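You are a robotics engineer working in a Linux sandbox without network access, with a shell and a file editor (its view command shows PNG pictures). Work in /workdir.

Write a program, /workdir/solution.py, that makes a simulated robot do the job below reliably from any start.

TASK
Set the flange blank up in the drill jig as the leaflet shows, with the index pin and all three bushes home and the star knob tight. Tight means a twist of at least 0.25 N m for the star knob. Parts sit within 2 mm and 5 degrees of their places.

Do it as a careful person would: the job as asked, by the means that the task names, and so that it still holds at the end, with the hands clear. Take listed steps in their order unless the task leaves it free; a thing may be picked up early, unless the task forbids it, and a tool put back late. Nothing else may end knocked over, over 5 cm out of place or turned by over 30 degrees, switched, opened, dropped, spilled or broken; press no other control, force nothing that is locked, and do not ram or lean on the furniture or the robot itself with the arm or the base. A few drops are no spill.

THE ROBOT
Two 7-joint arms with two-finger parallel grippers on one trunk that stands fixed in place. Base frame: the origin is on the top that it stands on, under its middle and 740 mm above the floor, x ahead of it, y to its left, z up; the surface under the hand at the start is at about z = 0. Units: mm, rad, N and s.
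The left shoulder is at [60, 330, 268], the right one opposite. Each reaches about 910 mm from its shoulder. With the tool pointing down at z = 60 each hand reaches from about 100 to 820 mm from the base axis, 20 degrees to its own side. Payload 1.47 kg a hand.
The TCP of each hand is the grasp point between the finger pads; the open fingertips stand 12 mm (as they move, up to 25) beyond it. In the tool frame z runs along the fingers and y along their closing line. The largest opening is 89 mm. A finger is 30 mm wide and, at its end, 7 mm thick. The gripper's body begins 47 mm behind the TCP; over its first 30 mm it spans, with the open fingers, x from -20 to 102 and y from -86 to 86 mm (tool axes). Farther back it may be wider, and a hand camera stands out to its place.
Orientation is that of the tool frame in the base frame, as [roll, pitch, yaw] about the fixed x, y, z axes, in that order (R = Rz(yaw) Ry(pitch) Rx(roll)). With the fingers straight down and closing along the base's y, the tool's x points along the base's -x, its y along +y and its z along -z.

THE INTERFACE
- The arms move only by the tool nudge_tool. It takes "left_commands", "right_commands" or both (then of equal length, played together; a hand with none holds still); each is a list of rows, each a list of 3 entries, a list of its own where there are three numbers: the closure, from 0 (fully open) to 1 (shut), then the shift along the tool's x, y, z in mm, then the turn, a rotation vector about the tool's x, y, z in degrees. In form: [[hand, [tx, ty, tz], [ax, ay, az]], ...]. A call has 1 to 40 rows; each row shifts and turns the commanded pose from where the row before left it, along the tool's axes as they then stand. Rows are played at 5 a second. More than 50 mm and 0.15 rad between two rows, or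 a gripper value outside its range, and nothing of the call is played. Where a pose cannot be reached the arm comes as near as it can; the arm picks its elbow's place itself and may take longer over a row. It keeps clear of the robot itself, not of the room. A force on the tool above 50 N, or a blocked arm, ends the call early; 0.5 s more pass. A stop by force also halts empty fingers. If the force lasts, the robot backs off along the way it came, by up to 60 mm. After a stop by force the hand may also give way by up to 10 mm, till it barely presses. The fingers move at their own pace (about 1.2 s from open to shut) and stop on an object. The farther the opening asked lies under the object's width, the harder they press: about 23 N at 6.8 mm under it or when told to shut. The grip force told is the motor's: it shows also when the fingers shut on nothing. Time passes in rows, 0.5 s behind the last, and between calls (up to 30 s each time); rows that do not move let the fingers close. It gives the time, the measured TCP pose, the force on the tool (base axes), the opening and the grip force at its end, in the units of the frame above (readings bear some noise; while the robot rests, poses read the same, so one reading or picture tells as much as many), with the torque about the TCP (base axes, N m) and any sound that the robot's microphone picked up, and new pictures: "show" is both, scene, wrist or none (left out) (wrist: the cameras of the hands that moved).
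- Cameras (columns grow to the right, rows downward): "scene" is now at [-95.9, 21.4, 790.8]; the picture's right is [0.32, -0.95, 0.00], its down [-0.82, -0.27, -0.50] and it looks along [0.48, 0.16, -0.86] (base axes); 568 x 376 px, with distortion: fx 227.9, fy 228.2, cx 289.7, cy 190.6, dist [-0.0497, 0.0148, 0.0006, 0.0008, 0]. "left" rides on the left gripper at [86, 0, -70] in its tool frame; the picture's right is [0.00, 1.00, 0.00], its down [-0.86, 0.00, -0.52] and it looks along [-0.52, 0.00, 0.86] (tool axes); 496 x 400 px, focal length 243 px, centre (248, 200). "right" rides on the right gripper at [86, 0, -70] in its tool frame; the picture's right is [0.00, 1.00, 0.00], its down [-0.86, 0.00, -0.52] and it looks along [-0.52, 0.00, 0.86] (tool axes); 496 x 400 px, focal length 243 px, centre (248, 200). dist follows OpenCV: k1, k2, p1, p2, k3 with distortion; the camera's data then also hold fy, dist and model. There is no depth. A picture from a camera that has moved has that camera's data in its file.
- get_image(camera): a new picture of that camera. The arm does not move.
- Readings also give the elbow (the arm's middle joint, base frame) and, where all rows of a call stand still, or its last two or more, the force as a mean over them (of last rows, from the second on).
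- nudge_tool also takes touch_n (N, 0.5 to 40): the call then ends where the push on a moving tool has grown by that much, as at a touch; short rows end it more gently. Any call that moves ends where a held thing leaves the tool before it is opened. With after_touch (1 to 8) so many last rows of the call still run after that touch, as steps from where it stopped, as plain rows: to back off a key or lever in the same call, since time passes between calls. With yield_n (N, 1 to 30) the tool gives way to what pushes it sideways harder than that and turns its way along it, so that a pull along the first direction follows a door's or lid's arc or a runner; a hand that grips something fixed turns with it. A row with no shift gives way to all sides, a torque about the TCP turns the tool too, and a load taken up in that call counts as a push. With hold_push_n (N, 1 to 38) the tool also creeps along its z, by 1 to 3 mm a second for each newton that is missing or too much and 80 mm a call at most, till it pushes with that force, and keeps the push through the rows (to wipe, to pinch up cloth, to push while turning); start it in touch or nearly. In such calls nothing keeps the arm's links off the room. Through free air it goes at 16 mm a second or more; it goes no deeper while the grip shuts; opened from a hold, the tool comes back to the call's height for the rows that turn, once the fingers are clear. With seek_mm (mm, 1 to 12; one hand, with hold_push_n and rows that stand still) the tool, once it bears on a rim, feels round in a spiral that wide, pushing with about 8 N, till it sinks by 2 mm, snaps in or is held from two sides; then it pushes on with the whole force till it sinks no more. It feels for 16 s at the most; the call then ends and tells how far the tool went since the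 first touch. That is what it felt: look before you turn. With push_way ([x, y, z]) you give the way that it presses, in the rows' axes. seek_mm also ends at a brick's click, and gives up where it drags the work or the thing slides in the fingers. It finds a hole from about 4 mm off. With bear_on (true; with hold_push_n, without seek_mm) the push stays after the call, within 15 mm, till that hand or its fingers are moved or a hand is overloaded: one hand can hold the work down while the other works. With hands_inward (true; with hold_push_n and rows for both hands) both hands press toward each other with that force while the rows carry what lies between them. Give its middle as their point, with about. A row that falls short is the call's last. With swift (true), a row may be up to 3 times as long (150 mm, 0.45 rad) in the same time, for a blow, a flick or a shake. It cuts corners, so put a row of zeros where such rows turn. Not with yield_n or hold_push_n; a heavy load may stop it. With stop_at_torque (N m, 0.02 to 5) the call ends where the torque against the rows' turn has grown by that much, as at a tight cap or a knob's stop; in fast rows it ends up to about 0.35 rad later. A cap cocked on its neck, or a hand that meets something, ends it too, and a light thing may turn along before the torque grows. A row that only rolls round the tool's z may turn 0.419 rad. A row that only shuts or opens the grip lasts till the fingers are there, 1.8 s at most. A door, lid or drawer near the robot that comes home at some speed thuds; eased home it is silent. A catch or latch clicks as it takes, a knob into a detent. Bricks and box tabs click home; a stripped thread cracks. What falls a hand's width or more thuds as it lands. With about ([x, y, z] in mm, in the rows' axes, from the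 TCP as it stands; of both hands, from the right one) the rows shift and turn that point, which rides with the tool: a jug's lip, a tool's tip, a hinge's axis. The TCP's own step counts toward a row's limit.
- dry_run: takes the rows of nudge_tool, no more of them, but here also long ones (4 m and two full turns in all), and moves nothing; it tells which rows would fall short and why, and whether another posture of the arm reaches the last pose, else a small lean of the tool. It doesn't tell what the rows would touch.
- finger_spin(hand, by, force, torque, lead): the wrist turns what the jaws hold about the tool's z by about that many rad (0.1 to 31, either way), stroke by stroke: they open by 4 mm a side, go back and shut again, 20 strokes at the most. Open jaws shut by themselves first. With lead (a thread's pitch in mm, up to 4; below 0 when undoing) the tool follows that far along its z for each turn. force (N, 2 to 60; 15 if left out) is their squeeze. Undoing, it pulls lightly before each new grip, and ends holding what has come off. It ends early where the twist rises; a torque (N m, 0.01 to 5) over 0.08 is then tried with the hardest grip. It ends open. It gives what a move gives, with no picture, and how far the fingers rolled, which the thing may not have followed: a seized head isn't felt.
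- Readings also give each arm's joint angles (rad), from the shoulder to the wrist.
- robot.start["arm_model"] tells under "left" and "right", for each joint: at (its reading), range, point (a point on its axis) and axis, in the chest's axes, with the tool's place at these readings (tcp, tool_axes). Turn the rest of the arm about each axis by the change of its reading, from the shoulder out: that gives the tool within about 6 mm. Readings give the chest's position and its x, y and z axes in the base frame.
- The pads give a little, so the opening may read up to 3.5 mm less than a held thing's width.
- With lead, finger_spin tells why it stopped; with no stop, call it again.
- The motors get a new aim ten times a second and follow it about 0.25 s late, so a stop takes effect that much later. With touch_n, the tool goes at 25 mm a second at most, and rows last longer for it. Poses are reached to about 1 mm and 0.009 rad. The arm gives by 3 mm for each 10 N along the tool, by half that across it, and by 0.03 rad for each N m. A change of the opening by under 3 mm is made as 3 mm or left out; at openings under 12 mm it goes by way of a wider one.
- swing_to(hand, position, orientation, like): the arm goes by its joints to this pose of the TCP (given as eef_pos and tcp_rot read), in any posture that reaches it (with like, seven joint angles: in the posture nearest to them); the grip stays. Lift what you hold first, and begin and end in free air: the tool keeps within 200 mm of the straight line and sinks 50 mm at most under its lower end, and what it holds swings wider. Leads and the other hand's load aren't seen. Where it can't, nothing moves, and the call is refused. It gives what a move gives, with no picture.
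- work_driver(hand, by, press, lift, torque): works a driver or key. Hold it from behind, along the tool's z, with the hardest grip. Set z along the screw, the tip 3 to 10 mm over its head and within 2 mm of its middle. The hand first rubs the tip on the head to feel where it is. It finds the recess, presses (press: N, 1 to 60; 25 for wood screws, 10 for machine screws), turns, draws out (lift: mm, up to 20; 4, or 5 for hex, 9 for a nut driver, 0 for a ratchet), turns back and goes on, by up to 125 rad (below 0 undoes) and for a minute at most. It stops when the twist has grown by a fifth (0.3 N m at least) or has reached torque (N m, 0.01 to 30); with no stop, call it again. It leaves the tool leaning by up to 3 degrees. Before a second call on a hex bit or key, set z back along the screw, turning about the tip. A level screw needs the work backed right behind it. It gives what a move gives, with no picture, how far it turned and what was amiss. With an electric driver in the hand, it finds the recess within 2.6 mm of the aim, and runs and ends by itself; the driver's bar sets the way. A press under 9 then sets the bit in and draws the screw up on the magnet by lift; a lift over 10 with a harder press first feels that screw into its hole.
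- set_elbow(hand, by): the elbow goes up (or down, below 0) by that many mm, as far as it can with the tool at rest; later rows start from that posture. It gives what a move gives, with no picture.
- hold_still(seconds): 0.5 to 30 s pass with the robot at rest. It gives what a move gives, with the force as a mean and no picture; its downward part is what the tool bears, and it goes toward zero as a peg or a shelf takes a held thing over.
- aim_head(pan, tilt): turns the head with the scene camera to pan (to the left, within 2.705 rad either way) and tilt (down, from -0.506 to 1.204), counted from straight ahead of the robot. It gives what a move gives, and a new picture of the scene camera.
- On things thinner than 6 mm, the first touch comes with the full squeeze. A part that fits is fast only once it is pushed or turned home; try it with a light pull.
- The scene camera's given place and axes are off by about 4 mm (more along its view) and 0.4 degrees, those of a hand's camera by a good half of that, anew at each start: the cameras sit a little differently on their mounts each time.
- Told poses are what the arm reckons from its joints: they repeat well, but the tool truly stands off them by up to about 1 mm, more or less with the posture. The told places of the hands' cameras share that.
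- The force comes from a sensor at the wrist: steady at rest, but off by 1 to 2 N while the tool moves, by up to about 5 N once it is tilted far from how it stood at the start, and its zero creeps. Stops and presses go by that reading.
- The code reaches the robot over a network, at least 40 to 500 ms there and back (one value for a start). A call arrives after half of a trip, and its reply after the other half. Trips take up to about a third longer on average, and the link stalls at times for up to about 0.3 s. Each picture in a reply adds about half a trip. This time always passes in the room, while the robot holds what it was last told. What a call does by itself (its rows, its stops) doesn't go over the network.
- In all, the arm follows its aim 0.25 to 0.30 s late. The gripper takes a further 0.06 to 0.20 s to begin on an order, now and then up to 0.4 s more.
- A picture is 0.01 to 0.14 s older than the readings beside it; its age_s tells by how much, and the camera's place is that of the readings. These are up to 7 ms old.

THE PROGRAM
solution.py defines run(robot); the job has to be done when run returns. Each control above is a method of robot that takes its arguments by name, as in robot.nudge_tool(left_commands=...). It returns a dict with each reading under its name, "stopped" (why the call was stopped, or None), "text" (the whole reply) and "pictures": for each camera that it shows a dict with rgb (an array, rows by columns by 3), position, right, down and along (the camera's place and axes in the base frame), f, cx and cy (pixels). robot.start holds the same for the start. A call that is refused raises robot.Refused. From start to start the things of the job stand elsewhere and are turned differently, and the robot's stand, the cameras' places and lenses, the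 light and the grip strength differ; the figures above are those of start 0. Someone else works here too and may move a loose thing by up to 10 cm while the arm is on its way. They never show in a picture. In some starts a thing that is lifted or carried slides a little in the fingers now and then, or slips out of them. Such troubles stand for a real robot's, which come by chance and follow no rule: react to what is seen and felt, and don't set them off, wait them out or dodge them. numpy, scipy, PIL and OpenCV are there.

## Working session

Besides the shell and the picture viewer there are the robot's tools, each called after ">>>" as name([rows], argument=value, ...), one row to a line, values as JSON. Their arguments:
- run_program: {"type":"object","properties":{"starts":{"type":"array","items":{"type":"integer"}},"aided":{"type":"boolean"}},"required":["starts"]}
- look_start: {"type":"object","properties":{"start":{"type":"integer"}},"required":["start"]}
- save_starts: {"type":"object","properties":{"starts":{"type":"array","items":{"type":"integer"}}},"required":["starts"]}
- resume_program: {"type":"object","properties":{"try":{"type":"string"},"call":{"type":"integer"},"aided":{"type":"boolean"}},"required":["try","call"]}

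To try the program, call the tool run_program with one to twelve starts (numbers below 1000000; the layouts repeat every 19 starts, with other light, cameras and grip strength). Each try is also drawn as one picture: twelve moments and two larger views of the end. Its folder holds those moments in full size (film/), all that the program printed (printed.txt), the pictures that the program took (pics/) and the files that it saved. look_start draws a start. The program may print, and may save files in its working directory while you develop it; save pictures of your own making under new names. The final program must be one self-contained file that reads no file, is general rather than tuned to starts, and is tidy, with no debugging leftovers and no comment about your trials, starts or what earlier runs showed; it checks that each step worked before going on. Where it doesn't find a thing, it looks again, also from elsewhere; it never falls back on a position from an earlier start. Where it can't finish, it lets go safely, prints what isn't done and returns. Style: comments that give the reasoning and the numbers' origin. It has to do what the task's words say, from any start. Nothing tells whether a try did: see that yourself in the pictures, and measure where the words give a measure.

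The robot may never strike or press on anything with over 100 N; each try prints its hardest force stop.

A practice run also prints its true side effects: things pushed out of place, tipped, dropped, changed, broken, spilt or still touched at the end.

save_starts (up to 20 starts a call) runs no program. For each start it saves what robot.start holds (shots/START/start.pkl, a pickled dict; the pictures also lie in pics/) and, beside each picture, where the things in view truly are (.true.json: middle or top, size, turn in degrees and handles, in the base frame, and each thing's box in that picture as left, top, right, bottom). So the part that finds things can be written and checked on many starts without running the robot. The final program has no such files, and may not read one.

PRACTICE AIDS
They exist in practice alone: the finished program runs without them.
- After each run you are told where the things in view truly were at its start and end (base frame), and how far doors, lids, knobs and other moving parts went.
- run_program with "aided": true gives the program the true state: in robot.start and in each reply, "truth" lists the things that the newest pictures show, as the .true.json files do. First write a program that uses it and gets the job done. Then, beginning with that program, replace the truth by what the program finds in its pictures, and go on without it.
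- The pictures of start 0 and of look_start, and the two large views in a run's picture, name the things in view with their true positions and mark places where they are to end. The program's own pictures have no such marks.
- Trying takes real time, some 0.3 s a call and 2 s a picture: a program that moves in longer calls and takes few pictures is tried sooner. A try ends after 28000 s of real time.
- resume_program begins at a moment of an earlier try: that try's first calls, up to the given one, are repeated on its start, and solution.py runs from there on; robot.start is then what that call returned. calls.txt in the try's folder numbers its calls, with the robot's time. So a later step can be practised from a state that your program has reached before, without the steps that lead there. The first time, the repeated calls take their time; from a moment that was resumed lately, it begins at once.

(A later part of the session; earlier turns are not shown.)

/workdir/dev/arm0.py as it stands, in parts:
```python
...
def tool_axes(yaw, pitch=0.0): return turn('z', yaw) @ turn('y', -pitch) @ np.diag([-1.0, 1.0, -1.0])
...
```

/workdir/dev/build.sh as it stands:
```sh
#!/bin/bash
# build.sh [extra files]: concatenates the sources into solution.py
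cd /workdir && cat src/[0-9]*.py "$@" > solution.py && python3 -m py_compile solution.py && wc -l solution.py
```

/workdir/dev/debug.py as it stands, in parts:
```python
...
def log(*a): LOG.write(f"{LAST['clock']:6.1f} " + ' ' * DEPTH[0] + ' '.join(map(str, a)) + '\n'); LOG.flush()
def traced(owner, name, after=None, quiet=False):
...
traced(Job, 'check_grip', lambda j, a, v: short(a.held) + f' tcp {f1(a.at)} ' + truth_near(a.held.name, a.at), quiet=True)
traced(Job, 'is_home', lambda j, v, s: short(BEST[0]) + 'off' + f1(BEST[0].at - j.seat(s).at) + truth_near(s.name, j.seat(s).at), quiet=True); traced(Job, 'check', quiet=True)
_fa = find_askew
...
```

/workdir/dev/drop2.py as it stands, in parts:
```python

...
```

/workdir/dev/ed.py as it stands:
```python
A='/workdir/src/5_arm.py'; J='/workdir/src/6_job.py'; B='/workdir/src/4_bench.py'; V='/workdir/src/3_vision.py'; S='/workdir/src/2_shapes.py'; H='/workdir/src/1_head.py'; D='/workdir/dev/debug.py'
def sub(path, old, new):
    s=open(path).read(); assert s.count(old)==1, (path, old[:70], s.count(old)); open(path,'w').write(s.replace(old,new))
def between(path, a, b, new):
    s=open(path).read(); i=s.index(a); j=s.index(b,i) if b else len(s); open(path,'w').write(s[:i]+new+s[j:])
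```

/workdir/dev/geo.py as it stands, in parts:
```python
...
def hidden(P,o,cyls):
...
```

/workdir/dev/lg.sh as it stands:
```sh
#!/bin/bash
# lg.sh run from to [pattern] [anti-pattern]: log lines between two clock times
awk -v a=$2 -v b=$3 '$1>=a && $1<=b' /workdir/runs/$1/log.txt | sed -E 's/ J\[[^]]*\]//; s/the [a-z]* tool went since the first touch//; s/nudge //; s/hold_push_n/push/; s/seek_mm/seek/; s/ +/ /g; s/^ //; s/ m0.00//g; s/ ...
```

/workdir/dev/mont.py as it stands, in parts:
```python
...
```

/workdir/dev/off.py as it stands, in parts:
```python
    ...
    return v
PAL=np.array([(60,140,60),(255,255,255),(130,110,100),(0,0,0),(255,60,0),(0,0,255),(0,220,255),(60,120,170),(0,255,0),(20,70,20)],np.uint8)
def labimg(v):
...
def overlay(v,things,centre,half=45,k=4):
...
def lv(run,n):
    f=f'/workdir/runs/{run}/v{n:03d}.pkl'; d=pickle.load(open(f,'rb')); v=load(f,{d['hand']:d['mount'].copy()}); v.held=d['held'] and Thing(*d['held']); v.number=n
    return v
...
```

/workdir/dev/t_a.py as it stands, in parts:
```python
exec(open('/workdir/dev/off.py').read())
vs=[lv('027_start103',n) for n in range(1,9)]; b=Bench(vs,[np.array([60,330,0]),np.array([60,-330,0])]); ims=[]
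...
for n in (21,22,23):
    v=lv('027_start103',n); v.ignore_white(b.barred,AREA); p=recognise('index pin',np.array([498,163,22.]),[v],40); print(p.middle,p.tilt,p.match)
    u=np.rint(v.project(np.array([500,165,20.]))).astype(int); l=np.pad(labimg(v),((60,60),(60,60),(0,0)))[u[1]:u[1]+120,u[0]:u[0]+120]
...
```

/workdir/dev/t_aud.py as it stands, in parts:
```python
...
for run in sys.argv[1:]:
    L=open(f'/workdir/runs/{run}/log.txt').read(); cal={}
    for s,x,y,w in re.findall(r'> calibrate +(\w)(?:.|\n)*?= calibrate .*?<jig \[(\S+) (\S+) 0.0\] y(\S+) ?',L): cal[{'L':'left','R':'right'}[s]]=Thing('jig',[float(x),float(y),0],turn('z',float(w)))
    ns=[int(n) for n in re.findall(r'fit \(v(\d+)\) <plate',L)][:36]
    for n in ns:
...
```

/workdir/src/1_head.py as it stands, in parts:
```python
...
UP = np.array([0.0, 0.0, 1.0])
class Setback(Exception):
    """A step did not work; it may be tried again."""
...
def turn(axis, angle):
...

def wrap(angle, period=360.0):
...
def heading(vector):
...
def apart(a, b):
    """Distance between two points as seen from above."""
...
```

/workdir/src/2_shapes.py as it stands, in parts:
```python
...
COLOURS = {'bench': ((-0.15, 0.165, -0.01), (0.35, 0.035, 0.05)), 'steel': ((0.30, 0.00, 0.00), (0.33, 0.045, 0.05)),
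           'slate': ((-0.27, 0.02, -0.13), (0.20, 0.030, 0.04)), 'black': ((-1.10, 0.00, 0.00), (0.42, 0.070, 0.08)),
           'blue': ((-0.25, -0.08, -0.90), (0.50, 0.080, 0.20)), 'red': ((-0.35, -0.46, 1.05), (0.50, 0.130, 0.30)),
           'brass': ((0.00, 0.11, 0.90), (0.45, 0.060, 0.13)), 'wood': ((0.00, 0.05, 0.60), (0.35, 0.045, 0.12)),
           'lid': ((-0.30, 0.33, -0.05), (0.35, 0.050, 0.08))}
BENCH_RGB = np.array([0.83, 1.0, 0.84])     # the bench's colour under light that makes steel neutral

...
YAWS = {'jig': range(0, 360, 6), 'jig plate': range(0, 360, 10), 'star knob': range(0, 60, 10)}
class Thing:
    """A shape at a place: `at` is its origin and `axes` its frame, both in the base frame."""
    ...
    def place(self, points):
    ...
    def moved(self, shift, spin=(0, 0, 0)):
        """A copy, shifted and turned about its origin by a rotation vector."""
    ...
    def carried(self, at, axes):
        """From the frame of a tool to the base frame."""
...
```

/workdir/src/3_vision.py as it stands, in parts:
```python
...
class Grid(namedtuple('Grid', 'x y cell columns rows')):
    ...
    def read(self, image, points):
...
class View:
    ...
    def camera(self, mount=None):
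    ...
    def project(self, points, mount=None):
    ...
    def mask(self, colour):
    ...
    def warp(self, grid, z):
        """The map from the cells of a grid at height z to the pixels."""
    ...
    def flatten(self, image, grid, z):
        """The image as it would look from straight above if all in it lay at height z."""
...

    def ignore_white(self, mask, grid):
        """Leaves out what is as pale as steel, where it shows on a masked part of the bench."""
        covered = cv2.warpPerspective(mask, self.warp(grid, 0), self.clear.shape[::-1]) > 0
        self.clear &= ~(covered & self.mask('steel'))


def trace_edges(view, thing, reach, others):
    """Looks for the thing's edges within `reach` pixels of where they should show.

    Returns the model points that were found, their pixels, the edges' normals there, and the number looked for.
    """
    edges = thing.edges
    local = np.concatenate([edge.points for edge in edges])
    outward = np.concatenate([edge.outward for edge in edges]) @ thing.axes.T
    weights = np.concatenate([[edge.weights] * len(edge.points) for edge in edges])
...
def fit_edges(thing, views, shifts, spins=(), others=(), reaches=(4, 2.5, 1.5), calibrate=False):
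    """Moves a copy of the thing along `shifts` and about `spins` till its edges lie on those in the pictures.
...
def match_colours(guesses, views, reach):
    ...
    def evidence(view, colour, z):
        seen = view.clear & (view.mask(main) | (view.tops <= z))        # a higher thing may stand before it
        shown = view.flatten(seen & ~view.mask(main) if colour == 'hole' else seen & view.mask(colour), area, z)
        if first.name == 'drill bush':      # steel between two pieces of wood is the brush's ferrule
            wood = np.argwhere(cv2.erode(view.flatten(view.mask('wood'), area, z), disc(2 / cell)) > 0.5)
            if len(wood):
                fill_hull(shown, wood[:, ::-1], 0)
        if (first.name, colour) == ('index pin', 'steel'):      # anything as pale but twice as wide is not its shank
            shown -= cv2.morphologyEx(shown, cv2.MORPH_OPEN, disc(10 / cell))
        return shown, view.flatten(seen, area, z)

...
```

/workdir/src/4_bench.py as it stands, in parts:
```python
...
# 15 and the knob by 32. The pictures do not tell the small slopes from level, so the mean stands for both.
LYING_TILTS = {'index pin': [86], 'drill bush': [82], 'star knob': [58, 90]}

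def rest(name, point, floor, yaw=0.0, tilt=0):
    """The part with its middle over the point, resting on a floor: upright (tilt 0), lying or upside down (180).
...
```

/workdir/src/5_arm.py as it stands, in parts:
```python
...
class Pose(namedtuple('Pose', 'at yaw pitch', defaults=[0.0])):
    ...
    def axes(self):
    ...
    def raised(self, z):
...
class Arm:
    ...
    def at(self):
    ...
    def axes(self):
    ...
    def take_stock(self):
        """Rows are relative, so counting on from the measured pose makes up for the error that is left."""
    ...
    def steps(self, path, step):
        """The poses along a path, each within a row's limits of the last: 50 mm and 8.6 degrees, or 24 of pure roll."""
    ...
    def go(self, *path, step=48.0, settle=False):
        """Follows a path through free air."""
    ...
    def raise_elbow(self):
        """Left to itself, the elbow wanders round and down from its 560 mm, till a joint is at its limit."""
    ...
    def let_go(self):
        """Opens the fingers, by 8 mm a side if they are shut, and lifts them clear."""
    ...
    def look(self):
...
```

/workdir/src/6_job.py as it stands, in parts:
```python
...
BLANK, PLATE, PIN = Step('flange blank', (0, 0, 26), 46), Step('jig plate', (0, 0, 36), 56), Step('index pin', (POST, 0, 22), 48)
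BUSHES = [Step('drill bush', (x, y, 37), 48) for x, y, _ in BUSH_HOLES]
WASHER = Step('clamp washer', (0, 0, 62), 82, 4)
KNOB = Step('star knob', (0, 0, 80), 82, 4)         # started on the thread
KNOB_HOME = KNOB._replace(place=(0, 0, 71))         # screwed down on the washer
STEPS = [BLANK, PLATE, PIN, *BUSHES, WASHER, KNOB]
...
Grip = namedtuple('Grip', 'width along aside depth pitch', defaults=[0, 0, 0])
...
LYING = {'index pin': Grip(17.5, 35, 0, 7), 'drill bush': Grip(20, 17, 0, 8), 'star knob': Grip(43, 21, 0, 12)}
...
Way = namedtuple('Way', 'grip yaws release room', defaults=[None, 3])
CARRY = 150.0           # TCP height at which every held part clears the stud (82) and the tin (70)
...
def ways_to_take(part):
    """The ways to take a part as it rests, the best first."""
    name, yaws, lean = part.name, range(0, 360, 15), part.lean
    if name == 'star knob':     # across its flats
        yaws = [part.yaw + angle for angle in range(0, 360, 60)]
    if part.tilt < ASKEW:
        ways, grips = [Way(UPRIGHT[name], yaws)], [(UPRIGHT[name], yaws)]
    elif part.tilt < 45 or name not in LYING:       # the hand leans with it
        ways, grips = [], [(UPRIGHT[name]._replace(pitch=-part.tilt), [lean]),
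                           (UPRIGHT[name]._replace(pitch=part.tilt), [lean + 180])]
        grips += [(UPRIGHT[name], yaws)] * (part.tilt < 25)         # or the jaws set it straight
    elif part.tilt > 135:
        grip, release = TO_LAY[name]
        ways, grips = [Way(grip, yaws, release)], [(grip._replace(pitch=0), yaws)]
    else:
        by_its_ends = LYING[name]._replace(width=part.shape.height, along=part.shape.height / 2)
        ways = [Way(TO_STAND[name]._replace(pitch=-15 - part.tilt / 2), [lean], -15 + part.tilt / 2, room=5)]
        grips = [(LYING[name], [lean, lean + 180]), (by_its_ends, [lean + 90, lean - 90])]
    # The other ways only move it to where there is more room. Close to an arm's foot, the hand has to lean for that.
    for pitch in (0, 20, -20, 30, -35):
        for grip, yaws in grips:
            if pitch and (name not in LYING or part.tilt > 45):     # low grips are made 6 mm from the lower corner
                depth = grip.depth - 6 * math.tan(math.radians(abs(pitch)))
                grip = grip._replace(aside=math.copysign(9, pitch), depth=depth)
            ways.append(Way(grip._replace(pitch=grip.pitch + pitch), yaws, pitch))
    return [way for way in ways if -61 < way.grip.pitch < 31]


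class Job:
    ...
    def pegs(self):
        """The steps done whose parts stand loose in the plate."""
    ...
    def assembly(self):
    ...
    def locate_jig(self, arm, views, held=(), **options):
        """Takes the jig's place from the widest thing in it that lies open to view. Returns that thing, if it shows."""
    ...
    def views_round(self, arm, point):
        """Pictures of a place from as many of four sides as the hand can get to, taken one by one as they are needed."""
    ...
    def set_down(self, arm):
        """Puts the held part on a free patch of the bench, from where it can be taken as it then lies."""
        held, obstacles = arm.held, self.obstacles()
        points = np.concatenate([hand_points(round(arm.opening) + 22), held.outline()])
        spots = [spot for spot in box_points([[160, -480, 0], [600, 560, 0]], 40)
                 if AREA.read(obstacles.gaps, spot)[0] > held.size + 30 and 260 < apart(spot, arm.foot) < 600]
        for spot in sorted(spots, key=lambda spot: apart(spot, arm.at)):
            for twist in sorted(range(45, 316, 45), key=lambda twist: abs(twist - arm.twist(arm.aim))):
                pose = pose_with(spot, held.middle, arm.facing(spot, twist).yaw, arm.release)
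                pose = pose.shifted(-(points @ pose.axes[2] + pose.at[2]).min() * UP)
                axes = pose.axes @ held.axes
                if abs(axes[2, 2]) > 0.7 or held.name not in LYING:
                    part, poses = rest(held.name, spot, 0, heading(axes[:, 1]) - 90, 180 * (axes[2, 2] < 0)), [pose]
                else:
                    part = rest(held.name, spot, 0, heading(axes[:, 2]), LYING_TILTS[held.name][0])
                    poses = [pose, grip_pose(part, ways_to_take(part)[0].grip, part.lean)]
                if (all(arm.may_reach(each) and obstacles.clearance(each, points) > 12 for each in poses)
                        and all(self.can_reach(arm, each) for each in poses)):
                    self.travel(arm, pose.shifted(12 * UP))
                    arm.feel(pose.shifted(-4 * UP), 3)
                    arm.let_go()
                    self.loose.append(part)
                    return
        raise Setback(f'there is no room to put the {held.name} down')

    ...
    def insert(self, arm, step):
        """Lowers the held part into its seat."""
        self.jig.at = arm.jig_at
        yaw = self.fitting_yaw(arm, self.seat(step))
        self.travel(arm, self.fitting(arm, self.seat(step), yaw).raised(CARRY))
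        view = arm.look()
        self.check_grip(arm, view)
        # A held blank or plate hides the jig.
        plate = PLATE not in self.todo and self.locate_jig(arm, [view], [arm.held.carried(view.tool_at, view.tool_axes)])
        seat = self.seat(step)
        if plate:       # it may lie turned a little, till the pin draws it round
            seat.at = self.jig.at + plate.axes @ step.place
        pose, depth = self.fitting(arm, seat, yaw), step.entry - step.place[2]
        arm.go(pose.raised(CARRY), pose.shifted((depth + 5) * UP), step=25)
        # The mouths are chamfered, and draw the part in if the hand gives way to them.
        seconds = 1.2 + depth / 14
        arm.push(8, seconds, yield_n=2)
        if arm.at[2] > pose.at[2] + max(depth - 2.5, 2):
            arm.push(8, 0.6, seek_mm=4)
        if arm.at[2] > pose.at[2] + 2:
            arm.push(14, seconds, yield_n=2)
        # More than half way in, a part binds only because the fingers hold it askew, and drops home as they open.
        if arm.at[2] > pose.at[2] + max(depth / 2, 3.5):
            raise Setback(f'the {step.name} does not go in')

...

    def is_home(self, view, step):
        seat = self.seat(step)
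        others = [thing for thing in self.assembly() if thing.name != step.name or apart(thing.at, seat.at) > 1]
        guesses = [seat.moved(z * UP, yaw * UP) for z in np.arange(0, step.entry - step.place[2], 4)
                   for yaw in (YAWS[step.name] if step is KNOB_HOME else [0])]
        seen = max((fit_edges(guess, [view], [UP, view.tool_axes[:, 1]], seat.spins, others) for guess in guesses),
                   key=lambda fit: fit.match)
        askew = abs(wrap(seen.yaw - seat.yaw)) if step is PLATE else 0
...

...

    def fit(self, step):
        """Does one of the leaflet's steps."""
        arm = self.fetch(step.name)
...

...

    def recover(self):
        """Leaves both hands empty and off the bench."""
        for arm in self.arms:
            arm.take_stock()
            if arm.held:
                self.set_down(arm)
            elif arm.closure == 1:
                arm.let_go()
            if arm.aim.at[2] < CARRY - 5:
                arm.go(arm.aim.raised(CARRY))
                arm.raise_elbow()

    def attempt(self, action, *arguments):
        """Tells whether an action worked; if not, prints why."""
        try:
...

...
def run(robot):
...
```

View /workdir/pics/a.png

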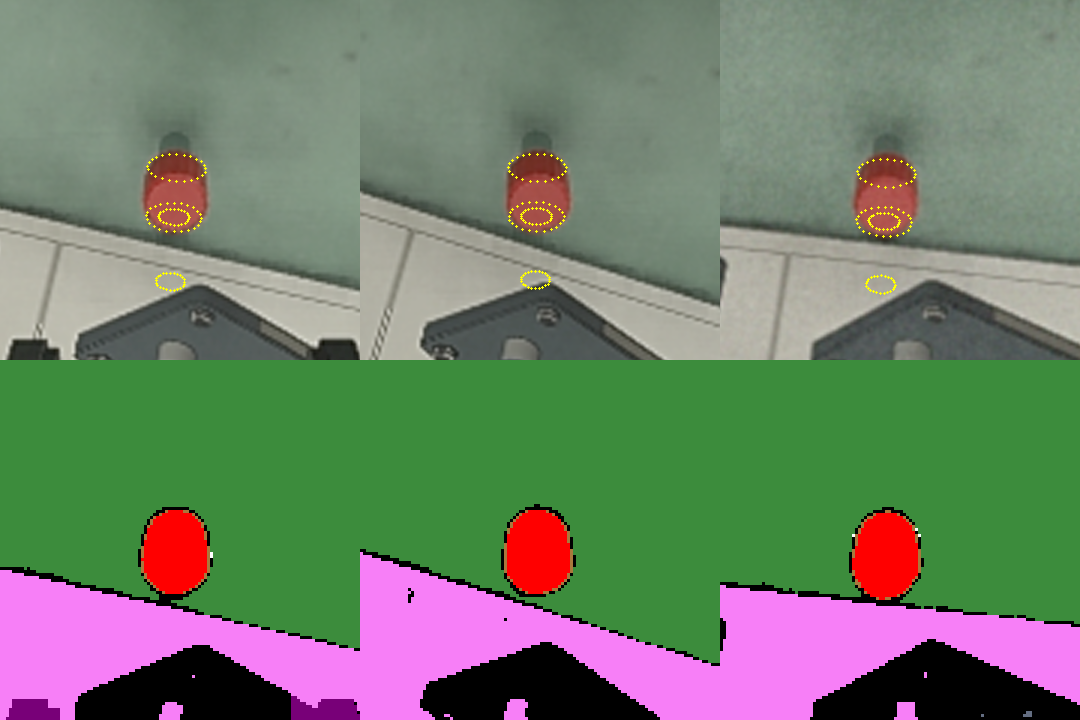

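```bash
cd /workdir; cat > dev/e1.py <<'E'
exec(open('/workdir/dev/ed.py').read())
between(V,"    def ignore_white(self","def trace_edges",'''    def mark_paper(self, mask, grid):
        """Paper is as pale as steel, and is told from it by showing on a masked part of the bench."""
        covered = cv2.warpPerspective(mask, self.warp(grid, 0), self.clear.shape[::-1]) > 0
        self.labels[covered & self.mask('steel')] = PAPER


''')
sub(S,"BENCH_RGB = np","PAPER = len(COLOURS)                        # a further label, which colour alone does not give\nBENCH_RGB = np")
sub(V,'''        shown = view.flatten(seen & ~view.mask(main) if''','''        if main == 'steel':     # it would not show against paper
            seen &= view.labels != PAPER
        shown = view.flatten(seen & ~view.mask(main) if''')
for p in (B,J):
    s=open(p).read().replace('ignore_white','mark_paper'); open(p,'w').write(s)
sub(J,'''    elif part.tilt < 45 or name not in LYING:       # the hand leans with it
''','''    elif part.tilt > 45 and name == 'clamp washer':     # on edge: it is taken from above and tipped over
        ways, grips = [Way(Grip(46, 4.5, 0, 4), [lean, lean + 180], -60)], []
    elif part.tilt < 45 or name not in LYING:       # the hand leans with it
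''')
sub(J,'''                if abs(axes[2, 2]) > 0.7 or held.name not in LYING:
                    part, poses = rest(held.name, spot, 0, heading(axes[:, 1]) - 90, 180 * (axes[2, 2] < 0)), [pose]
''','''                if abs(axes[2, 2]) > 0.7 or held.name not in LYING:
                    tilt = 180 * (axes[2, 2] < 0 and held.name in LYING)        # the washer's faces are alike
                    part, poses = rest(held.name, spot, 0, heading(axes[:, 1]) - 90, tilt), [pose]
''')
between(J,"    def is_home(self, view, step):","    def fit(self, step):",'''    def vote(self, view, step, held=()):
        """What a picture says of a step's part: 1 if it is home, -1 if it is not, and 0 if its seat is hidden."""
        seat = self.seat(step)
        others = [thing for thing in self.assembly() if thing.name != step.name or apart(thing.at, seat.at) > 1]
        others += held
        guesses = [seat.moved(z * UP, yaw * UP) for z in np.arange(0, step.entry - step.place[2], 4)
                   for yaw in (YAWS[step.name] if step is KNOB_HOME else [0])]
        seen = max((fit_edges(guess, [view], [UP, view.tool_axes[:, 1]], seat.spins, others) for guess in guesses),
                   key=lambda fit: fit.match)
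        askew = abs(wrap(seen.yaw - seat.yaw)) if step is PLATE else 0
        if seen.match > 0.4 and np.linalg.norm(seen.at - seat.at) < step.tolerance and askew < 2.5:
            return 1
        return -int(trace_edges(view, seat, 1, others)[3] >= 12)

    def check(self, arm, step):
        """Looks whether the part just let go is home, and the pin and bushes still are; if need be, from all sides.

        A part counts as home once more pictures are for it than against it. Those that are not go back on the list.
        """
        votes = dict.fromkeys([step, *self.pegs()], 0)
        for view in itertools.chain([arm.look()], self.views_round(arm, self.jig.at)):
            if PLATE not in self.todo:
                self.locate_jig(arm, [view], [self.seat(step)])
            votes = {each: count + self.vote(view, each) for each, count in votes.items()}
            votes = {each: count for each, count in votes.items() if count < 1}
            if not votes:
                break
        if step in self.todo:
            self.todo.remove(step)
        if votes:
            self.reopen(list(votes))

    def reopen(self, steps):
        self.todo = [step for step in STEPS if step in steps or step in self.todo]
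        self.doubts = [self.jig.at] if self.todo else []
        raise Setback(f'the {steps[0].name} is not home')

''')
sub(J,'''        # A held blank or plate hides the jig.
        plate = PLATE not in self.todo and self.locate_jig(arm, [view], [arm.held.carried(view.tool_at, view.tool_axes)])
''','''        held = [arm.held.carried(view.tool_at, view.tool_axes)]
        plate = PLATE not in self.todo and self.locate_jig(arm, [view], held)       # a held blank or plate hides the jig
        if step is KNOB and self.vote(view, WASHER, held) < 0:      # the last moment at which it can be put right
            self.reopen([WASHER])
''')
between(J,"    def recover(self):","    def attempt(",'''    def recover(self):
        """Leaves both hands empty and off the bench."""
        for arm in self.arms:
            arm.take_stock()
            if arm.closure == 1 and not arm.held:
                arm.let_go()
            if arm.aim.at[2] < CARRY - 5:
                arm.go(arm.aim.raised(CARRY), settle=True)
                arm.raise_elbow()
            if arm.held:
                self.set_down(arm)
                arm.go(arm.aim.raised(CARRY))

''')
sub(D,"traced(Job, 'is_home', lambda j, v, s:","traced(Job, 'vote', lambda j, v, s, *h:")
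E
python3 dev/e1.py; sed -i 's/ignore_white/mark_paper/' dev/t_a.py; sed -i 's/(20,70,20)\]/(200,200,120)]/' dev/off.py; python3 dev/t_a.py; cat > dev/t_vote.py <<'E'
exec(open('/workdir/dev/off.py').read())
import re
from multiprocessing import Pool
cv2.setNumThreads(1)
def one(run):
    out=[]; L=open(f'{run}/log.txt').read(); run=run.split('/')[-1]; cal={}
    for s,x,y,w in re.findall(r'> calibrate +(\w)(?:.|\n)*?= calibrate .*?<jig \[(\S+) (\S+) 0.0\] y(\S+) ?',L): cal[{'L':'left','R':'right'}[s]]=Thing('jig',[float(x),float(y),0],turn('z',float(w)))
    for n in [int(n) for n in re.findall(r'fit \(v(\d+)\) <plate',L)][:40]:
        v=lv(run,n); jig=cal.get(v.hand)
        if not jig or not v.truth: continue
        job=Job.__new__(Job); job.jig=jig.moved(0*UP)
        there=lambda s: any(t['name']==s.name and np.linalg.norm(np.array(t['centre'])-job.seat(s).middle)<4.5 and t['tilt']<10 for t in v.truth)
        job.todo=[s for s in STEPS[2:] if not there(s)]; held=[v.held.carried(v.tool_at,v.tool_axes)] if v.held else []
        kn=there(KNOB_HOME)
        if kn: job.todo=[s for s in job.todo if s is not KNOB]
        job.locate_jig(type('A',(),{})(),[v],held or [job.seat(KNOB_HOME)]*kn)
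        for s in [PLATE]*(PIN in job.todo)+[PIN,*BUSHES,WASHER,KNOB_HOME]:
            if held and not (s is WASHER and held[0].name=='star knob') or s is WASHER and kn: continue
            t=s is PLATE or there(s); r=job.vote(v,s,held); seat=job.seat(s)
            others=[q for q in job.assembly() if q.name!=s.name or apart(q.at,seat.at)>1]+held
            out.append((s.name+'H'*bool(held),t,r,trace_edges(v,seat,1,others)[3],run,n))
    return out
R=sum(Pool(2).map(one,[r for p in sys.argv[1:] for r in sorted(glob.glob('/workdir/runs/'+p))]),[])
for name in sorted({r[0] for r in R}):
    for t in (True,False):
        x=[r for r in R if r[0]==name and r[1]==t]; print(name,t,{k:sum(r[2]==k for r in x) for k in (1,0,-1)},[(r[3],r[4][2:].replace('_start',':'),r[5]) for r in x if r[2]==(-1 if t else 1)][:14])
E
python3 dev/t_vote.py '02[267]*'
```

```text
leaflet x from [ 527. -720.    0.] at y162: [ 527. -720.    0.]
[497.21 162.21  22.  ] 0.0 0.6507878305698893
[496.42 162.21  22.  ] 0.0 0.6564509369553486
[498.   160.62  22.  ] 0.0 0.6878317491715824
clamp washer True {1: 40, 0: 0, -1: 0} []
clamp washer False {1: 1, 0: 0, -1: 147} [(71, '7:27', 88)]
clamp washerH True {1: 25, 0: 0, -1: 0} []
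clamp washerH False {1: 0, 0: 0, -1: 4} []
drill bush True {1: 527, 0: 85, -1: 1} [(30, '7:27', 86)]
drill bush False {1: 0, 0: 109, -1: 82} []
index pin True {1: 244, 0: 2, -1: 17} [(26, '2:12', 50), (26, '2:26', 55), (26, '2:26', 62), (26, '2:38', 68), (26, '2:43', 59), (26, '6:17', 62), (26, '6:17', 64), (26, '6:26', 39), (26, '6:38', 59), (26, '6:43', 58), (26, '7:100', 46), (26, '7:104', 60), (26, '7:105', 51), (26, '7:105', 60)]
index pin False {1: 0, 0: 0, -1: 5} []
jig plate True {1: 5, 0: 0, -1: 0} []
jig plate False {1: 0, 0: 0, -1: 0} []
star knob True {1: 80, 0: 0, -1: 0} []
star knob False {1: 0, 0: 4, -1: 184} []
```

```bash
cd /workdir; for x in 027_start100:46 027_start104:60 027_start105:51 027_start105:60 026_start43:58; do r=${x%:*}; n=${x#*:}; grep -A4 "look v$n " runs/$r/log.txt | grep -E 'look|<pin' | sed -E 's/ +/ /g' | cut -c1-130; done; cat > dev/t_a.py <<'E'
exec(open('/workdir/dev/off.py').read())
ims=[]
for r,n,c in (('027_start100',46,(340,126)),('027_start104',60,(290,76)),('027_start105',51,(290,26)),('026_start43',58,(340,126))):
    v=lv(r,n); p=Thing('index pin',[*c,22]); f=fit_edges(p,[v],[UP,v.tool_axes[:,1]]); print(f.at,f.match,v.project(f.at+44*UP))
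    ims.append(overlay(v,[(f,'edges')],(*c,60),half=30,k=6))
cv2.imwrite('pics/a.png',np.hstack(ims))
E
python3 dev/t_a.py
```

```text
 309.2 . look v46 L P([339.1 202.5 128.0] y105 p0)
 309.2 = is_home False <pin [341.1 127.6 25.0] y-90.1 t0.0 m1.00>off[0.4 0.1 3.0]TRUE [340 126 44] y119.0 t0 
 605.2 . look v60 L P([289.8 149.9 149.1] y43 p0)
 605.2 = is_home False <pin [290.3 75.4 24.2] y-90.1 t0.0 m1.00>off[-0.4 0.4 2.2]TRUE [290 76 44] y-171.0 t0 
 327.9 . look v51 R P([302.5 72.6 149.9] y112 p0)
 390.1 . look v60 L P([289.0 101.8 127.6] y60 p0)
 390.1 = is_home False <pin [290.2 25.9 24.8] y-90.0 t0.0 m1.00>off[-0.9 0.5 2.8]TRUE [290 26 44] y90.0 t0 
 403.3 . look v58 L P([337.9 200.4 126.4] y105 p-0)
 403.3 = is_home True <pin [341.7 125.3 23.0] y-89.7 t0.0 m0.92>off[0.1 0.0 1.0]TRUE [340 126 44] y123.0 t0 
[342.96 126.79  33.76] 0.38461538461538464 [286.39  75.91]
[290.55  75.41  23.53] 1.0 [160.91 115.6 ]
[290.14  26.06  23.35] 1.0 [293.52 137.89]
[340.85 126.23  16.52] 0.46153846153846156 [280.93  83.46]
```

View /workdir/pics/a.png

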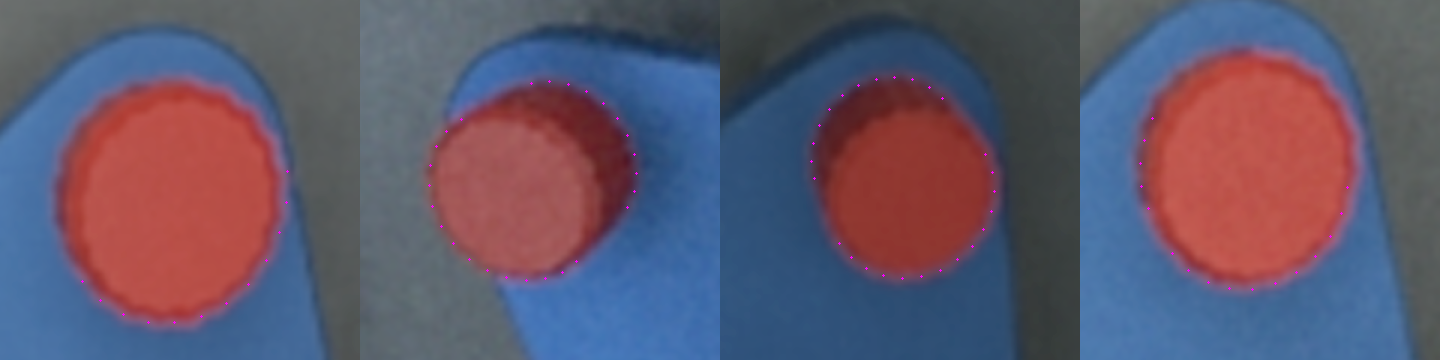

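```bash
cd /workdir; cat > dev/e1.py <<'E'
exec(open('/workdir/dev/ed.py').read())
between(J,"        askew = abs(wrap(seen.yaw - seat.yaw)) if step is PLATE else 0","    def check(self",'''        # At 2.5 degrees the plate's hole is 3 mm off the post's, as much as the pin's chamfer can make up.
        if seen.match < 0.4 or step is PLATE and abs(wrap(seen.yaw - seat.yaw)) > 2.5:
            return -int(trace_edges(view, seat, 1, others)[3] >= 12)
        offset, ray = seen.at - seat.at, view.camera()[0] - seat.middle
        if np.linalg.norm(offset) < step.tolerance:
            return 1
        return -int(np.linalg.norm(np.cross(offset, ray)) > 1.5 * np.linalg.norm(ray))      # along the ray, little shows

''')
sub(J,"1 if it is home, -1 if it is not, and 0 if its seat is hidden.","1 if it is home, -1 if it is not, and 0 if it cannot tell.")
E
python3 dev/e1.py; python3 dev/t_vote.py '02[267]*' | cut -c1-250; dev/build.sh dev/debug.py dev/drop2.py
```

```text
clamp washer True {1: 40, 0: 0, -1: 0} []
clamp washer False {1: 1, 0: 0, -1: 147} [(71, '7:27', 88)]
clamp washerH True {1: 25, 0: 0, -1: 0} []
clamp washerH False {1: 0, 0: 0, -1: 4} []
drill bush True {1: 527, 0: 85, -1: 1} [(30, '7:27', 86)]
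drill bush False {1: 0, 0: 109, -1: 82} []
index pin True {1: 244, 0: 19, -1: 0} []
index pin False {1: 0, 0: 0, -1: 5} []
jig plate True {1: 5, 0: 0, -1: 0} []
jig plate False {1: 0, 0: 0, -1: 0} []
star knob True {1: 80, 0: 0, -1: 0} []
star knob False {1: 0, 0: 3, -1: 185} []
1617 solution.py
```

>>> run_program(starts=[49,106,107,108], aided=true)

```text
start 49: the program ran to its end; ended at 1601 s after 858 calls; force stops 0; side effects: none; picture: runs/028_start49/film.png
truly, at the start (base frame, mm): flange blank middle [274.0, 479.0, 15.0], turned -41.0 degrees; jig plate middle [433.0, 437.0, 13.0], turned -90.0 degrees; drill bush middle [494.0, -90.0, 12.0], turned -36.0 degrees; drill bush middle [482.0, 108.0, 12.0], turned 27.0 degrees; clamp washer middle [267.0, 10.0, 5.0], turned -71.0 degrees; star knob middle [247.0, 281.0, 14.0], turned -111.0 degrees; bush block middle [410.0, -70.0, 11.0], turned -90.0 degrees; flange jig leaflet middle [622.0, 210.0, 133.0], turned -91.0 degrees; sealed tin middle [650.0, -330.0, 35.0], turned -102.0 degrees; chip brush middle [638.0, 675.0, 6.0], turned -72.0 degrees
truly, at the end (base frame, mm): jig plate middle [340.0, 184.0, 49.0], turned -90.0 degrees; drill bush middle [340.0, 239.0, 48.0], turned -126.0 degrees; drill bush middle [306.0, 180.0, 48.0], turned -154.0 degrees; drill bush middle [374.0, 181.0, 48.0], turned 49.0 degrees; index pin middle [340.0, 126.0, 44.0], turned -49.0 degrees; clamp washer middle [340.0, 201.0, 66.0], turned -108.0 degrees; star knob middle [340.0, 200.0, 85.0], turned -157.0 degrees
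Setback: dropped on purpose.
Setback: the flange blank does not stand as it did.
Setback: the jig plate slipped out of the fingers.
Setback: dropped on purpose.
Setback: the drill bush slipped out of the fingers.
Setback: the drill bush does not stand as it did.
Setback: dropped on purpose.
Setback: no hand can get at the drill bush.
Setback: the drill bush was not found.
Setback: dropped on purpose.
Setback: the drill bush slipped out of the fingers.
Setback: the drill bush does not stand as it did.
Setback: the drill bush was not found.
Setback: the drill bush does not stand as it did.
Setback: the drill bush was not found.
Setback: dropped on purpose.
Setback: dropped on purpose.
Setback: the star knob does not stand as it did.
The jig is set up and the star knob is tight.
clock 1601.3

start 106: the program ran to its end; ended at 1440 s after 788 calls; force stops 0; side effects: none; picture: runs/028_start106/film.png
truly, at the start (base frame, mm): flange blank middle [274.0, 479.0, 15.0], turned -41.0 degrees; jig plate middle [433.0, 437.0, 13.0], turned -90.0 degrees; drill bush middle [494.0, -90.0, 12.0], turned -36.0 degrees; drill bush middle [482.0, 108.0, 12.0], turned 27.0 degrees; drill bush middle [211.0, 140.0, 12.0], turned -107.0 degrees; index pin middle [270.0, 1.0, 31.0], turned 145.0 degrees; clamp washer middle [267.0, 10.0, 5.0], turned -71.0 degrees; star knob middle [247.0, 281.0, 14.0], turned -111.0 degrees; flange jig leaflet middle [622.0, 210.0, 133.0], turned -91.0 degrees; bush block middle [410.0, -70.0, 11.0], turned -90.0 degrees; chip brush middle [638.0, 675.0, 6.0], turned -72.0 degrees
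truly, at the end (base frame, mm): flange blank middle [340.0, 200.0, 41.0], turned -98.0 degrees; jig plate middle [340.0, 183.0, 49.0], turned -90.0 degrees; drill bush middle [373.0, 180.0, 48.0], turned 49.0 degrees; drill bush middle [340.0, 239.0, 48.0], turned -64.0 degrees; drill bush middle [306.0, 128.0, 26.0], turned -141.0 degrees; index pin middle [340.0, 126.0, 44.0], turned 12.0 degrees; clamp washer middle [267.0, 10.0, 5.0], turned -71.0 degrees; star knob middle [247.0, 281.0, 14.0], turned -111.0 degrees
Setback: the flange blank slipped out of the fingers.
Setback: the flange blank does not stand as it did.
Setback: the flange blank slipped out of the fingers.
Setback: dropped on purpose.
Setback: the jig plate does not stand as it did.
Setback: dropped on purpose.
Setback: dropped on purpose.
Setback: dropped on purpose.
Setback: dropped on purpose.
Setback: no hand can get at the drill bush.
Setback: no hand can get at the drill bush.
Setback: no hand can get at the drill bush.
Setback: no hand can get at the drill bush.
Setback: no hand can get at the drill bush.
Setback: no hand can get at the drill bush.
Setback: no hand can get at the drill bush.
Setback: no hand can get at the drill bush.
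Setback: no hand can get at the drill bush.
Setback: no hand can get at the drill bush.
Setback: no hand can get at the drill bush.
Not done: the drill bush is not fitted.
Not done: the clamp washer is not fitted.
Not done: the star knob is not fitted.
Not done: the star knob is not tight.
clock 1439.6

start 107: the program ran to its end; ended at 491 s after 296 calls; force stops 0; side effects: none; picture: runs/028_start107/film.png
truly, at the start (base frame, mm): flange blank middle [298.0, 191.0, 15.0], turned 10.0 degrees; jig plate middle [456.0, 239.0, 13.0], turned 90.0 degrees; drill bush middle [311.0, -136.0, 12.0], turned 9.0 degrees; drill bush middle [479.0, -408.0, 12.0], turned 73.0 degrees; drill bush middle [373.0, -193.0, 12.0], turned 151.0 degrees; index pin middle [325.0, -237.0, 22.0], turned -147.0 degrees; clamp washer middle [290.0, -27.0, 5.0], turned -37.0 degrees; star knob middle [484.0, -42.0, 14.0], turned -162.0 degrees; bush block middle [460.0, -220.0, 11.0], turned -90.0 degrees; flange jig leaflet middle [679.0, 50.0, 133.0], turned -90.0 degrees
truly, at the end (base frame, mm): flange blank middle [244.0, 105.0, 15.0], turned 54.0 degrees; jig plate middle [456.0, 239.0, 13.0], turned 90.0 degrees; drill bush middle [311.0, -136.0, 12.0], turned 9.0 degrees; drill bush middle [479.0, -408.0, 12.0], turned 73.0 degrees; drill bush middle [373.0, -193.0, 12.0], turned 151.0 degrees; index pin middle [325.0, -237.0, 22.0], turned -147.0 degrees; clamp washer middle [290.0, -27.0, 5.0], turned -37.0 degrees; star knob middle [484.0, -42.0, 14.0], turned -162.0 degrees
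Setback: dropped on purpose.
Setback: the fingers did not get the flange blank.
Setback: the fingers did not get the flange blank.
Setback: the fingers did not get the flange blank.
Setback: the fingers did not get the flange blank.
Setback: the fingers did not get the flange blank.
Setback: the fingers did not get the flange blank.
Setback: the fingers did not get the flange blank.
Setback: the fingers did not get the flange blank.
Setback: the fingers did not get the flange blank.
Setback: the fingers did not get the flange blank.
Setback: the fingers did not get the flange blank.
Not done: the flange blank is not fitted.
Not done: the jig plate is not fitted.
Not done: the index pin is not fitted.
Not done: the drill bush is not fitted.
Not done: the drill bush is not fitted.
Not done: the drill bush is not fitted.
Not done: the clamp washer is not fitted.
Not done: the star knob is not fitted.
Not done: the star knob is not tight.
clock 491.0

start 108: the program ran to its end; ended at 1644 s after 902 calls; force stops 1, the hardest at 50 N; side effects: none; picture: runs/028_start108/film.png
truly, at the start (base frame, mm): flange blank middle [256.0, 339.0, 15.0], turned 97.0 degrees; jig plate middle [457.0, 280.0, 13.0], turned 117.0 degrees; drill bush middle [549.0, 129.0, 12.0], turned -56.0 degrees; drill bush middle [254.0, 71.0, 12.0], turned -101.0 degrees; drill bush middle [350.0, -231.0, 12.0], turned 155.0 degrees; index pin middle [174.0, -35.0, 22.0], turned 19.0 degrees; clamp washer middle [197.0, -336.0, 5.0], turned 108.0 degrees; star knob middle [633.0, -273.0, 14.0], turned 22.0 degrees; flange jig leaflet middle [682.0, 25.0, 133.0], turned -91.0 degrees; bush block middle [460.0, -220.0, 11.0], turned -90.0 degrees
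truly, at the end (base frame, mm): jig plate middle [390.0, 33.0, 49.0], turned -90.0 degrees; drill bush middle [356.0, 30.0, 48.0], turned -154.0 degrees; drill bush middle [424.0, 30.0, 48.0], turned -151.0 degrees; drill bush middle [395.0, 86.0, 55.0], turned 62.0 degrees; index pin middle [390.0, -24.0, 44.0], turned 73.0 degrees; clamp washer middle [391.0, 50.0, 66.0], turned 115.0 degrees; star knob middle [390.0, 50.0, 85.0], turned -17.0 degrees
Setback: dropped on purpose.
Setback: the flange blank does not stand as it did.
Setback: dropped on purpose.
Setback: the jig plate does not stand as it did.
Setback: dropped on purpose.
Setback: dropped on purpose.
Setback: dropped on purpose.
Setback: no hand can get at the drill bush.
Setback: dropped on purpose.
Setback: the drill bush does not go in.
Setback: the drill bush is not home.
Setback: the drill bush is not home.
Setback: dropped on purpose.
Setback: dropped on purpose.
The jig is set up and the star knob is tight.
clock 1643.7
```

```bash
cd /workdir; grep -E 'STOP' runs/028_start108/log.txt | grep -v 'as much as was asked\|rose to' | sed -E 's/ +/ /g; s/J\[[^]]*\]//' | cut -c1-220; N=300 W=150 dev/lg.sh 028_start108 780 9999 'vote.*<bush \[39.* [89]..? |!!|###|askew|insert|plan' | sed -E 's/([0-9])\.[0-9]([] ])/\1\2/g; s/P\(\[[^]]*\] //' | tail -52
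```

```text
 858.2 . R nudge 3 {'hold_push_n': 8, 'seek_mm': 4} [359.4 30.1 87.1] a[0.1 -1.0 -150.2] w19.9 F[-0.1 0.5 -0.2]  the right tool went since the first touch=[-0.5, -3.0, 0.1] | STOP stopped in row 3 (right hand): the force
 892.4 . R nudge 3 {'hold_push_n': 8, 'seek_mm': 4} [358.2 29.3 84.6] a[0.8 -0.7 -149.7] w19.9 F[-0.1 1.0 0.5]  the right tool went since the first touch=[-0.1, -2.5, 0.3] | STOP stopped in row 3 (right hand): it sank an
 980.2 . R nudge 3 {'hold_push_n': 8, 'seek_mm': 4} [359.1 31.1 79.2] a[0.6 1.7 -150.1] w19.5 F[-0.1 0.6 1.2]  the right tool went since the first touch=[0.3, -1.7, -7.4] | STOP stopped in row 3 (right hand): it sank and
789 = plan (R W(w20 p0 r0) y-12 p0) 42) 
809 = plan (R W(w20 p-56 r26) y109 p-56) 42) 
834 = plan (R W(w20 p0 rNone) y105 p0) 42) 
843 > insert R bush
860 !! insert the drill bush does not go in
869 = plan (R W(w20 p0 rNone) y-120 p0) 42) 
877 > insert R bush
898 = vote 1 <bush [390 88 36] y-90 m0.73>off[-0 0 -0]TRUE [389 89 48] y81 t0 
916 !! check the drill bush is not home
930 askew (v147 v148 v149 v150) <bush [357 30 41] y-0 t5 m0.62> mid [356 30 53] lean-135 floor41 TRUE [356 30 54] y-164 t3
930 = plan (R W(w20 p0 rNone) y-150 p0) 42) 
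951 = plan (R W(w20 p0 rNone) y-120 p0) 42) 
959 > insert R bush
991 = vote 1 <bush [391 89 36] y-90 m0.53>off[1 0 -1]TRUE [395 87 55] y68 t88 
995 = vote 1 <bush [390 89 36] y-90 m0.67>off[-0 1 -1]TRUE [395 87 55] y68 t88 
1004 !! check the drill bush is not home
1018 askew (v159 v160 v161 v162) <bush [427 34 48] y-123 t47 m0.61> mid [422 27 56] lean-123 floor43 TRUE [421 27 54] y-57 t41
1018 = plan (R W(w23 p0 r0) y147 p0) 45) 
1039 = plan (R W(w20 p-56 r26) y-96 p-56) 42) 
1061 = plan (R W(w20 p0 rNone) y-60 p0) 42) 
1070 > insert R bush
1084 = vote 0 <bush [391 88 37] y-90.3>off[0 0 0]TRUE [395 87 55] y68 t88 
1087 = vote 1 <bush [392 88 36] y-90 m0.47>off[1 0 -0]TRUE [395 87 55] y68 t88 
1142 askew (v178 v179 v180 v181) <bush [358 36 47] y-117 t47 m0.42> mid [354 28 55] lean-117 floor42 TRUE [354 27 54] y-163 t41
1142 = plan (R W(w20 p20 r20) y-117 p20) 32) 
1167 = plan (R W(w20 p-56 r26) y106 p-56) 42) 
1171 = plan (R W(w20 p-56 r26) y104 p-56) 42) 
1190 = plan (R W(w20 p0 rNone) y105 p0) 42) 
1199 > insert R bush
1216 = vote 1 <bush [391 88 36] y-90 m0.43>off[1 0 -0]TRUE [395 86 55] y68 t88 
1220 = vote 1 <bush [390 89 36] y-90 m0.57>off[-0 0 -0]TRUE [395 86 55] y68 t88 
1220 = plan (R W(w46 p20 r20) y150 p20) 68) 
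1240 = plan (R W(w46 p0 rNone) y135 p0) 68) 
1257 #### DROPPED clamp washer [-19 25 150] TRUE [500 86 5] y130 t0
1257 !! fit dropped on purpose
1299 = plan (L W(w46 p0 rNone) y15 p0) 68) 
1310 > insert L washer
1320 = vote 1 <bush [390 90 36] y-90 m0.40>off[-0 0 -0]TRUE [395 87 56] y69 t87 
1327 = plan (R W(w39 p0 rNone) y140 p0) 61.50) 
1349 #### DROPPED star knob [-55 8 150] TRUE [513 338 14] y-150 t180
1349 !! fit dropped on purpose
1387 = plan (L W(w43 p-44 r14) y128 p-44) 65) 
1393 = plan (L W(w22 p-60 r30) y150 p-60) 44) 
1415 = plan (L W(w43 p-44 r14) y-176 p-44) 65) 
1421 = plan (L W(w43 p-60 r30) y172 p-60) 65) 
1448 = plan (L W(w39 p0 rNone) y-146 p0) 61.50) 
1458 > insert L knob
1638 = vote 1 <bush [390 90 37] y-90 m0.40>off[0 0 0]TRUE [395 86 55] y62 t88 
```

```bash
cd /workdir; cat > dev/t_a.py <<'E'
exec(open('/workdir/dev/off.py').read())
for n in range(141,159):
    v=lv('028_start108',n); print(n,v.st['clock'],v.tool_at,[(t['centre'],t['tilt']) for t in v.truth if t['name']=='drill bush' and apart(t['centre'],(390,89))<20])
ims=[overlay(lv('028_start108',n),[],(390,89,60),half=35,k=4) for n in (147,154,155,156,157)]
cv2.imwrite('pics/a.png',np.hstack(ims))
E
python3 dev/t_a.py;  N=14 W=250 dev/lg.sh 028_start108 959 987 '.' 'vote'
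```

```text
141 880.7 [358.2  31.2 149.8] [([390.0, 89.0, 48.0], 0)]
142 898.7 [356.7  28.6 117. ] [([389.0, 89.0, 48.0], 0)]
143 903.8 [395.1  20.  150.1] [([389.0, 89.0, 48.0], 0)]
144 908.0 [421.1  54.5 150.5] [([389.0, 89.0, 48.0], 0)]
145 912.2 [385.8  79.4 150.6] [([389.0, 89.0, 48.0], 0)]
146 916.4 [361.3  45.7 150.4] [([389.0, 89.0, 48.0], 0)]
147 918.3 [361.   44.3 150.5] [([389.0, 89.0, 48.0], 0)]
148 922.2 [385.2  79.1 149.8] [([389.0, 89.0, 48.0], 0)]
149 926.5 [419.4  54.  150.4] [([389.0, 89.0, 48.0], 0)]
150 930.4 [395.   19.6 150.4] [([389.0, 89.0, 48.0], 0)]
151 953.6 [240.8  41.8 150.1] [([390.0, 89.0, 48.0], 0)]
152 955.7 [240.3  40.3  65.3] [([390.0, 89.0, 48.0], 0)]
153 962.8 [357.9  31.  150.4] [([390.0, 89.0, 48.0], 0)]
154 986.2 [357.2  28.7 113.6] [([395.0, 87.0, 55.0], 88)]
155 991.2 [395.3  20.1 150.1] [([395.0, 87.0, 55.0], 88)]
156 995.5 [420.6  54.8 149.8] [([395.0, 87.0, 55.0], 88)]
157 1000.0 [385.3  79.5 149.8] [([395.0, 87.0, 55.0], 88)]
158 1004.5 [360.8  44.5 150.2] [([395.0, 87.0, 55.0], 88)]
959.8 . R 1 [241.7 41.3 37.8] w19.5 F[-0.1 0.5 0.3] 
959.8 = fetch R cpu5.1
959.8 > insert R bush
962.0 . R 8 [358.6 30.6 149.9] w19.5 F[-0.6 0.1 -0.5] 
962.8 . look v153 R P([357.9 31.0 150.4] y-150 p-0)
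962.8 = check_grip <bush [-3.0 0.4 37.6] y60.2 t179.8> tcp [357.9 31.0 150.4] TRUE [355 29 124] y-160.0 t1 
962.8 fit (v153) <plate [390.4 49.8 36.0] y-90.3 m0.95> moved [0.3 -0.2 0.0]
964.3 . R 4 [358.7 32.6 90.6] w19.5 F[-0.1 0.4 -0.3] 
966.9 . R 10 {push: 8, yield_n: 2} [358.5 32.4 86.6] a[0.0 -0.1 -150.5] w19.5 F[-1.9 -1.1 7.5] 
980.2 . R 3 {push: 8, seek: 4} [359.1 31.1 79.2] a[0.6 1.7 -150.1] w19.5 F[-0.1 0.6 1.2] =[0.3, -1.7, -7.4] | STOP row 3 (right hand): it sank and bears again, or is held from two sides
982.8 . R 10 {push: 14, yield_n: 2} [358.5 31.1 75.3] a[0.8 1.1 -149.9] w19.5 F[-0.4 1.0 12.3] 
984.4 . R 1 [358.4 31.1 75.3] w35.5 F[-0.4 0.5 0.1] 
985.4 . R 2 [357.1 28.6 113.7] w35.5 F[-0.1 0.4 0.1] 
986.2 . look v154 R P([357.2 28.7 113.6] y-150 p1)
```

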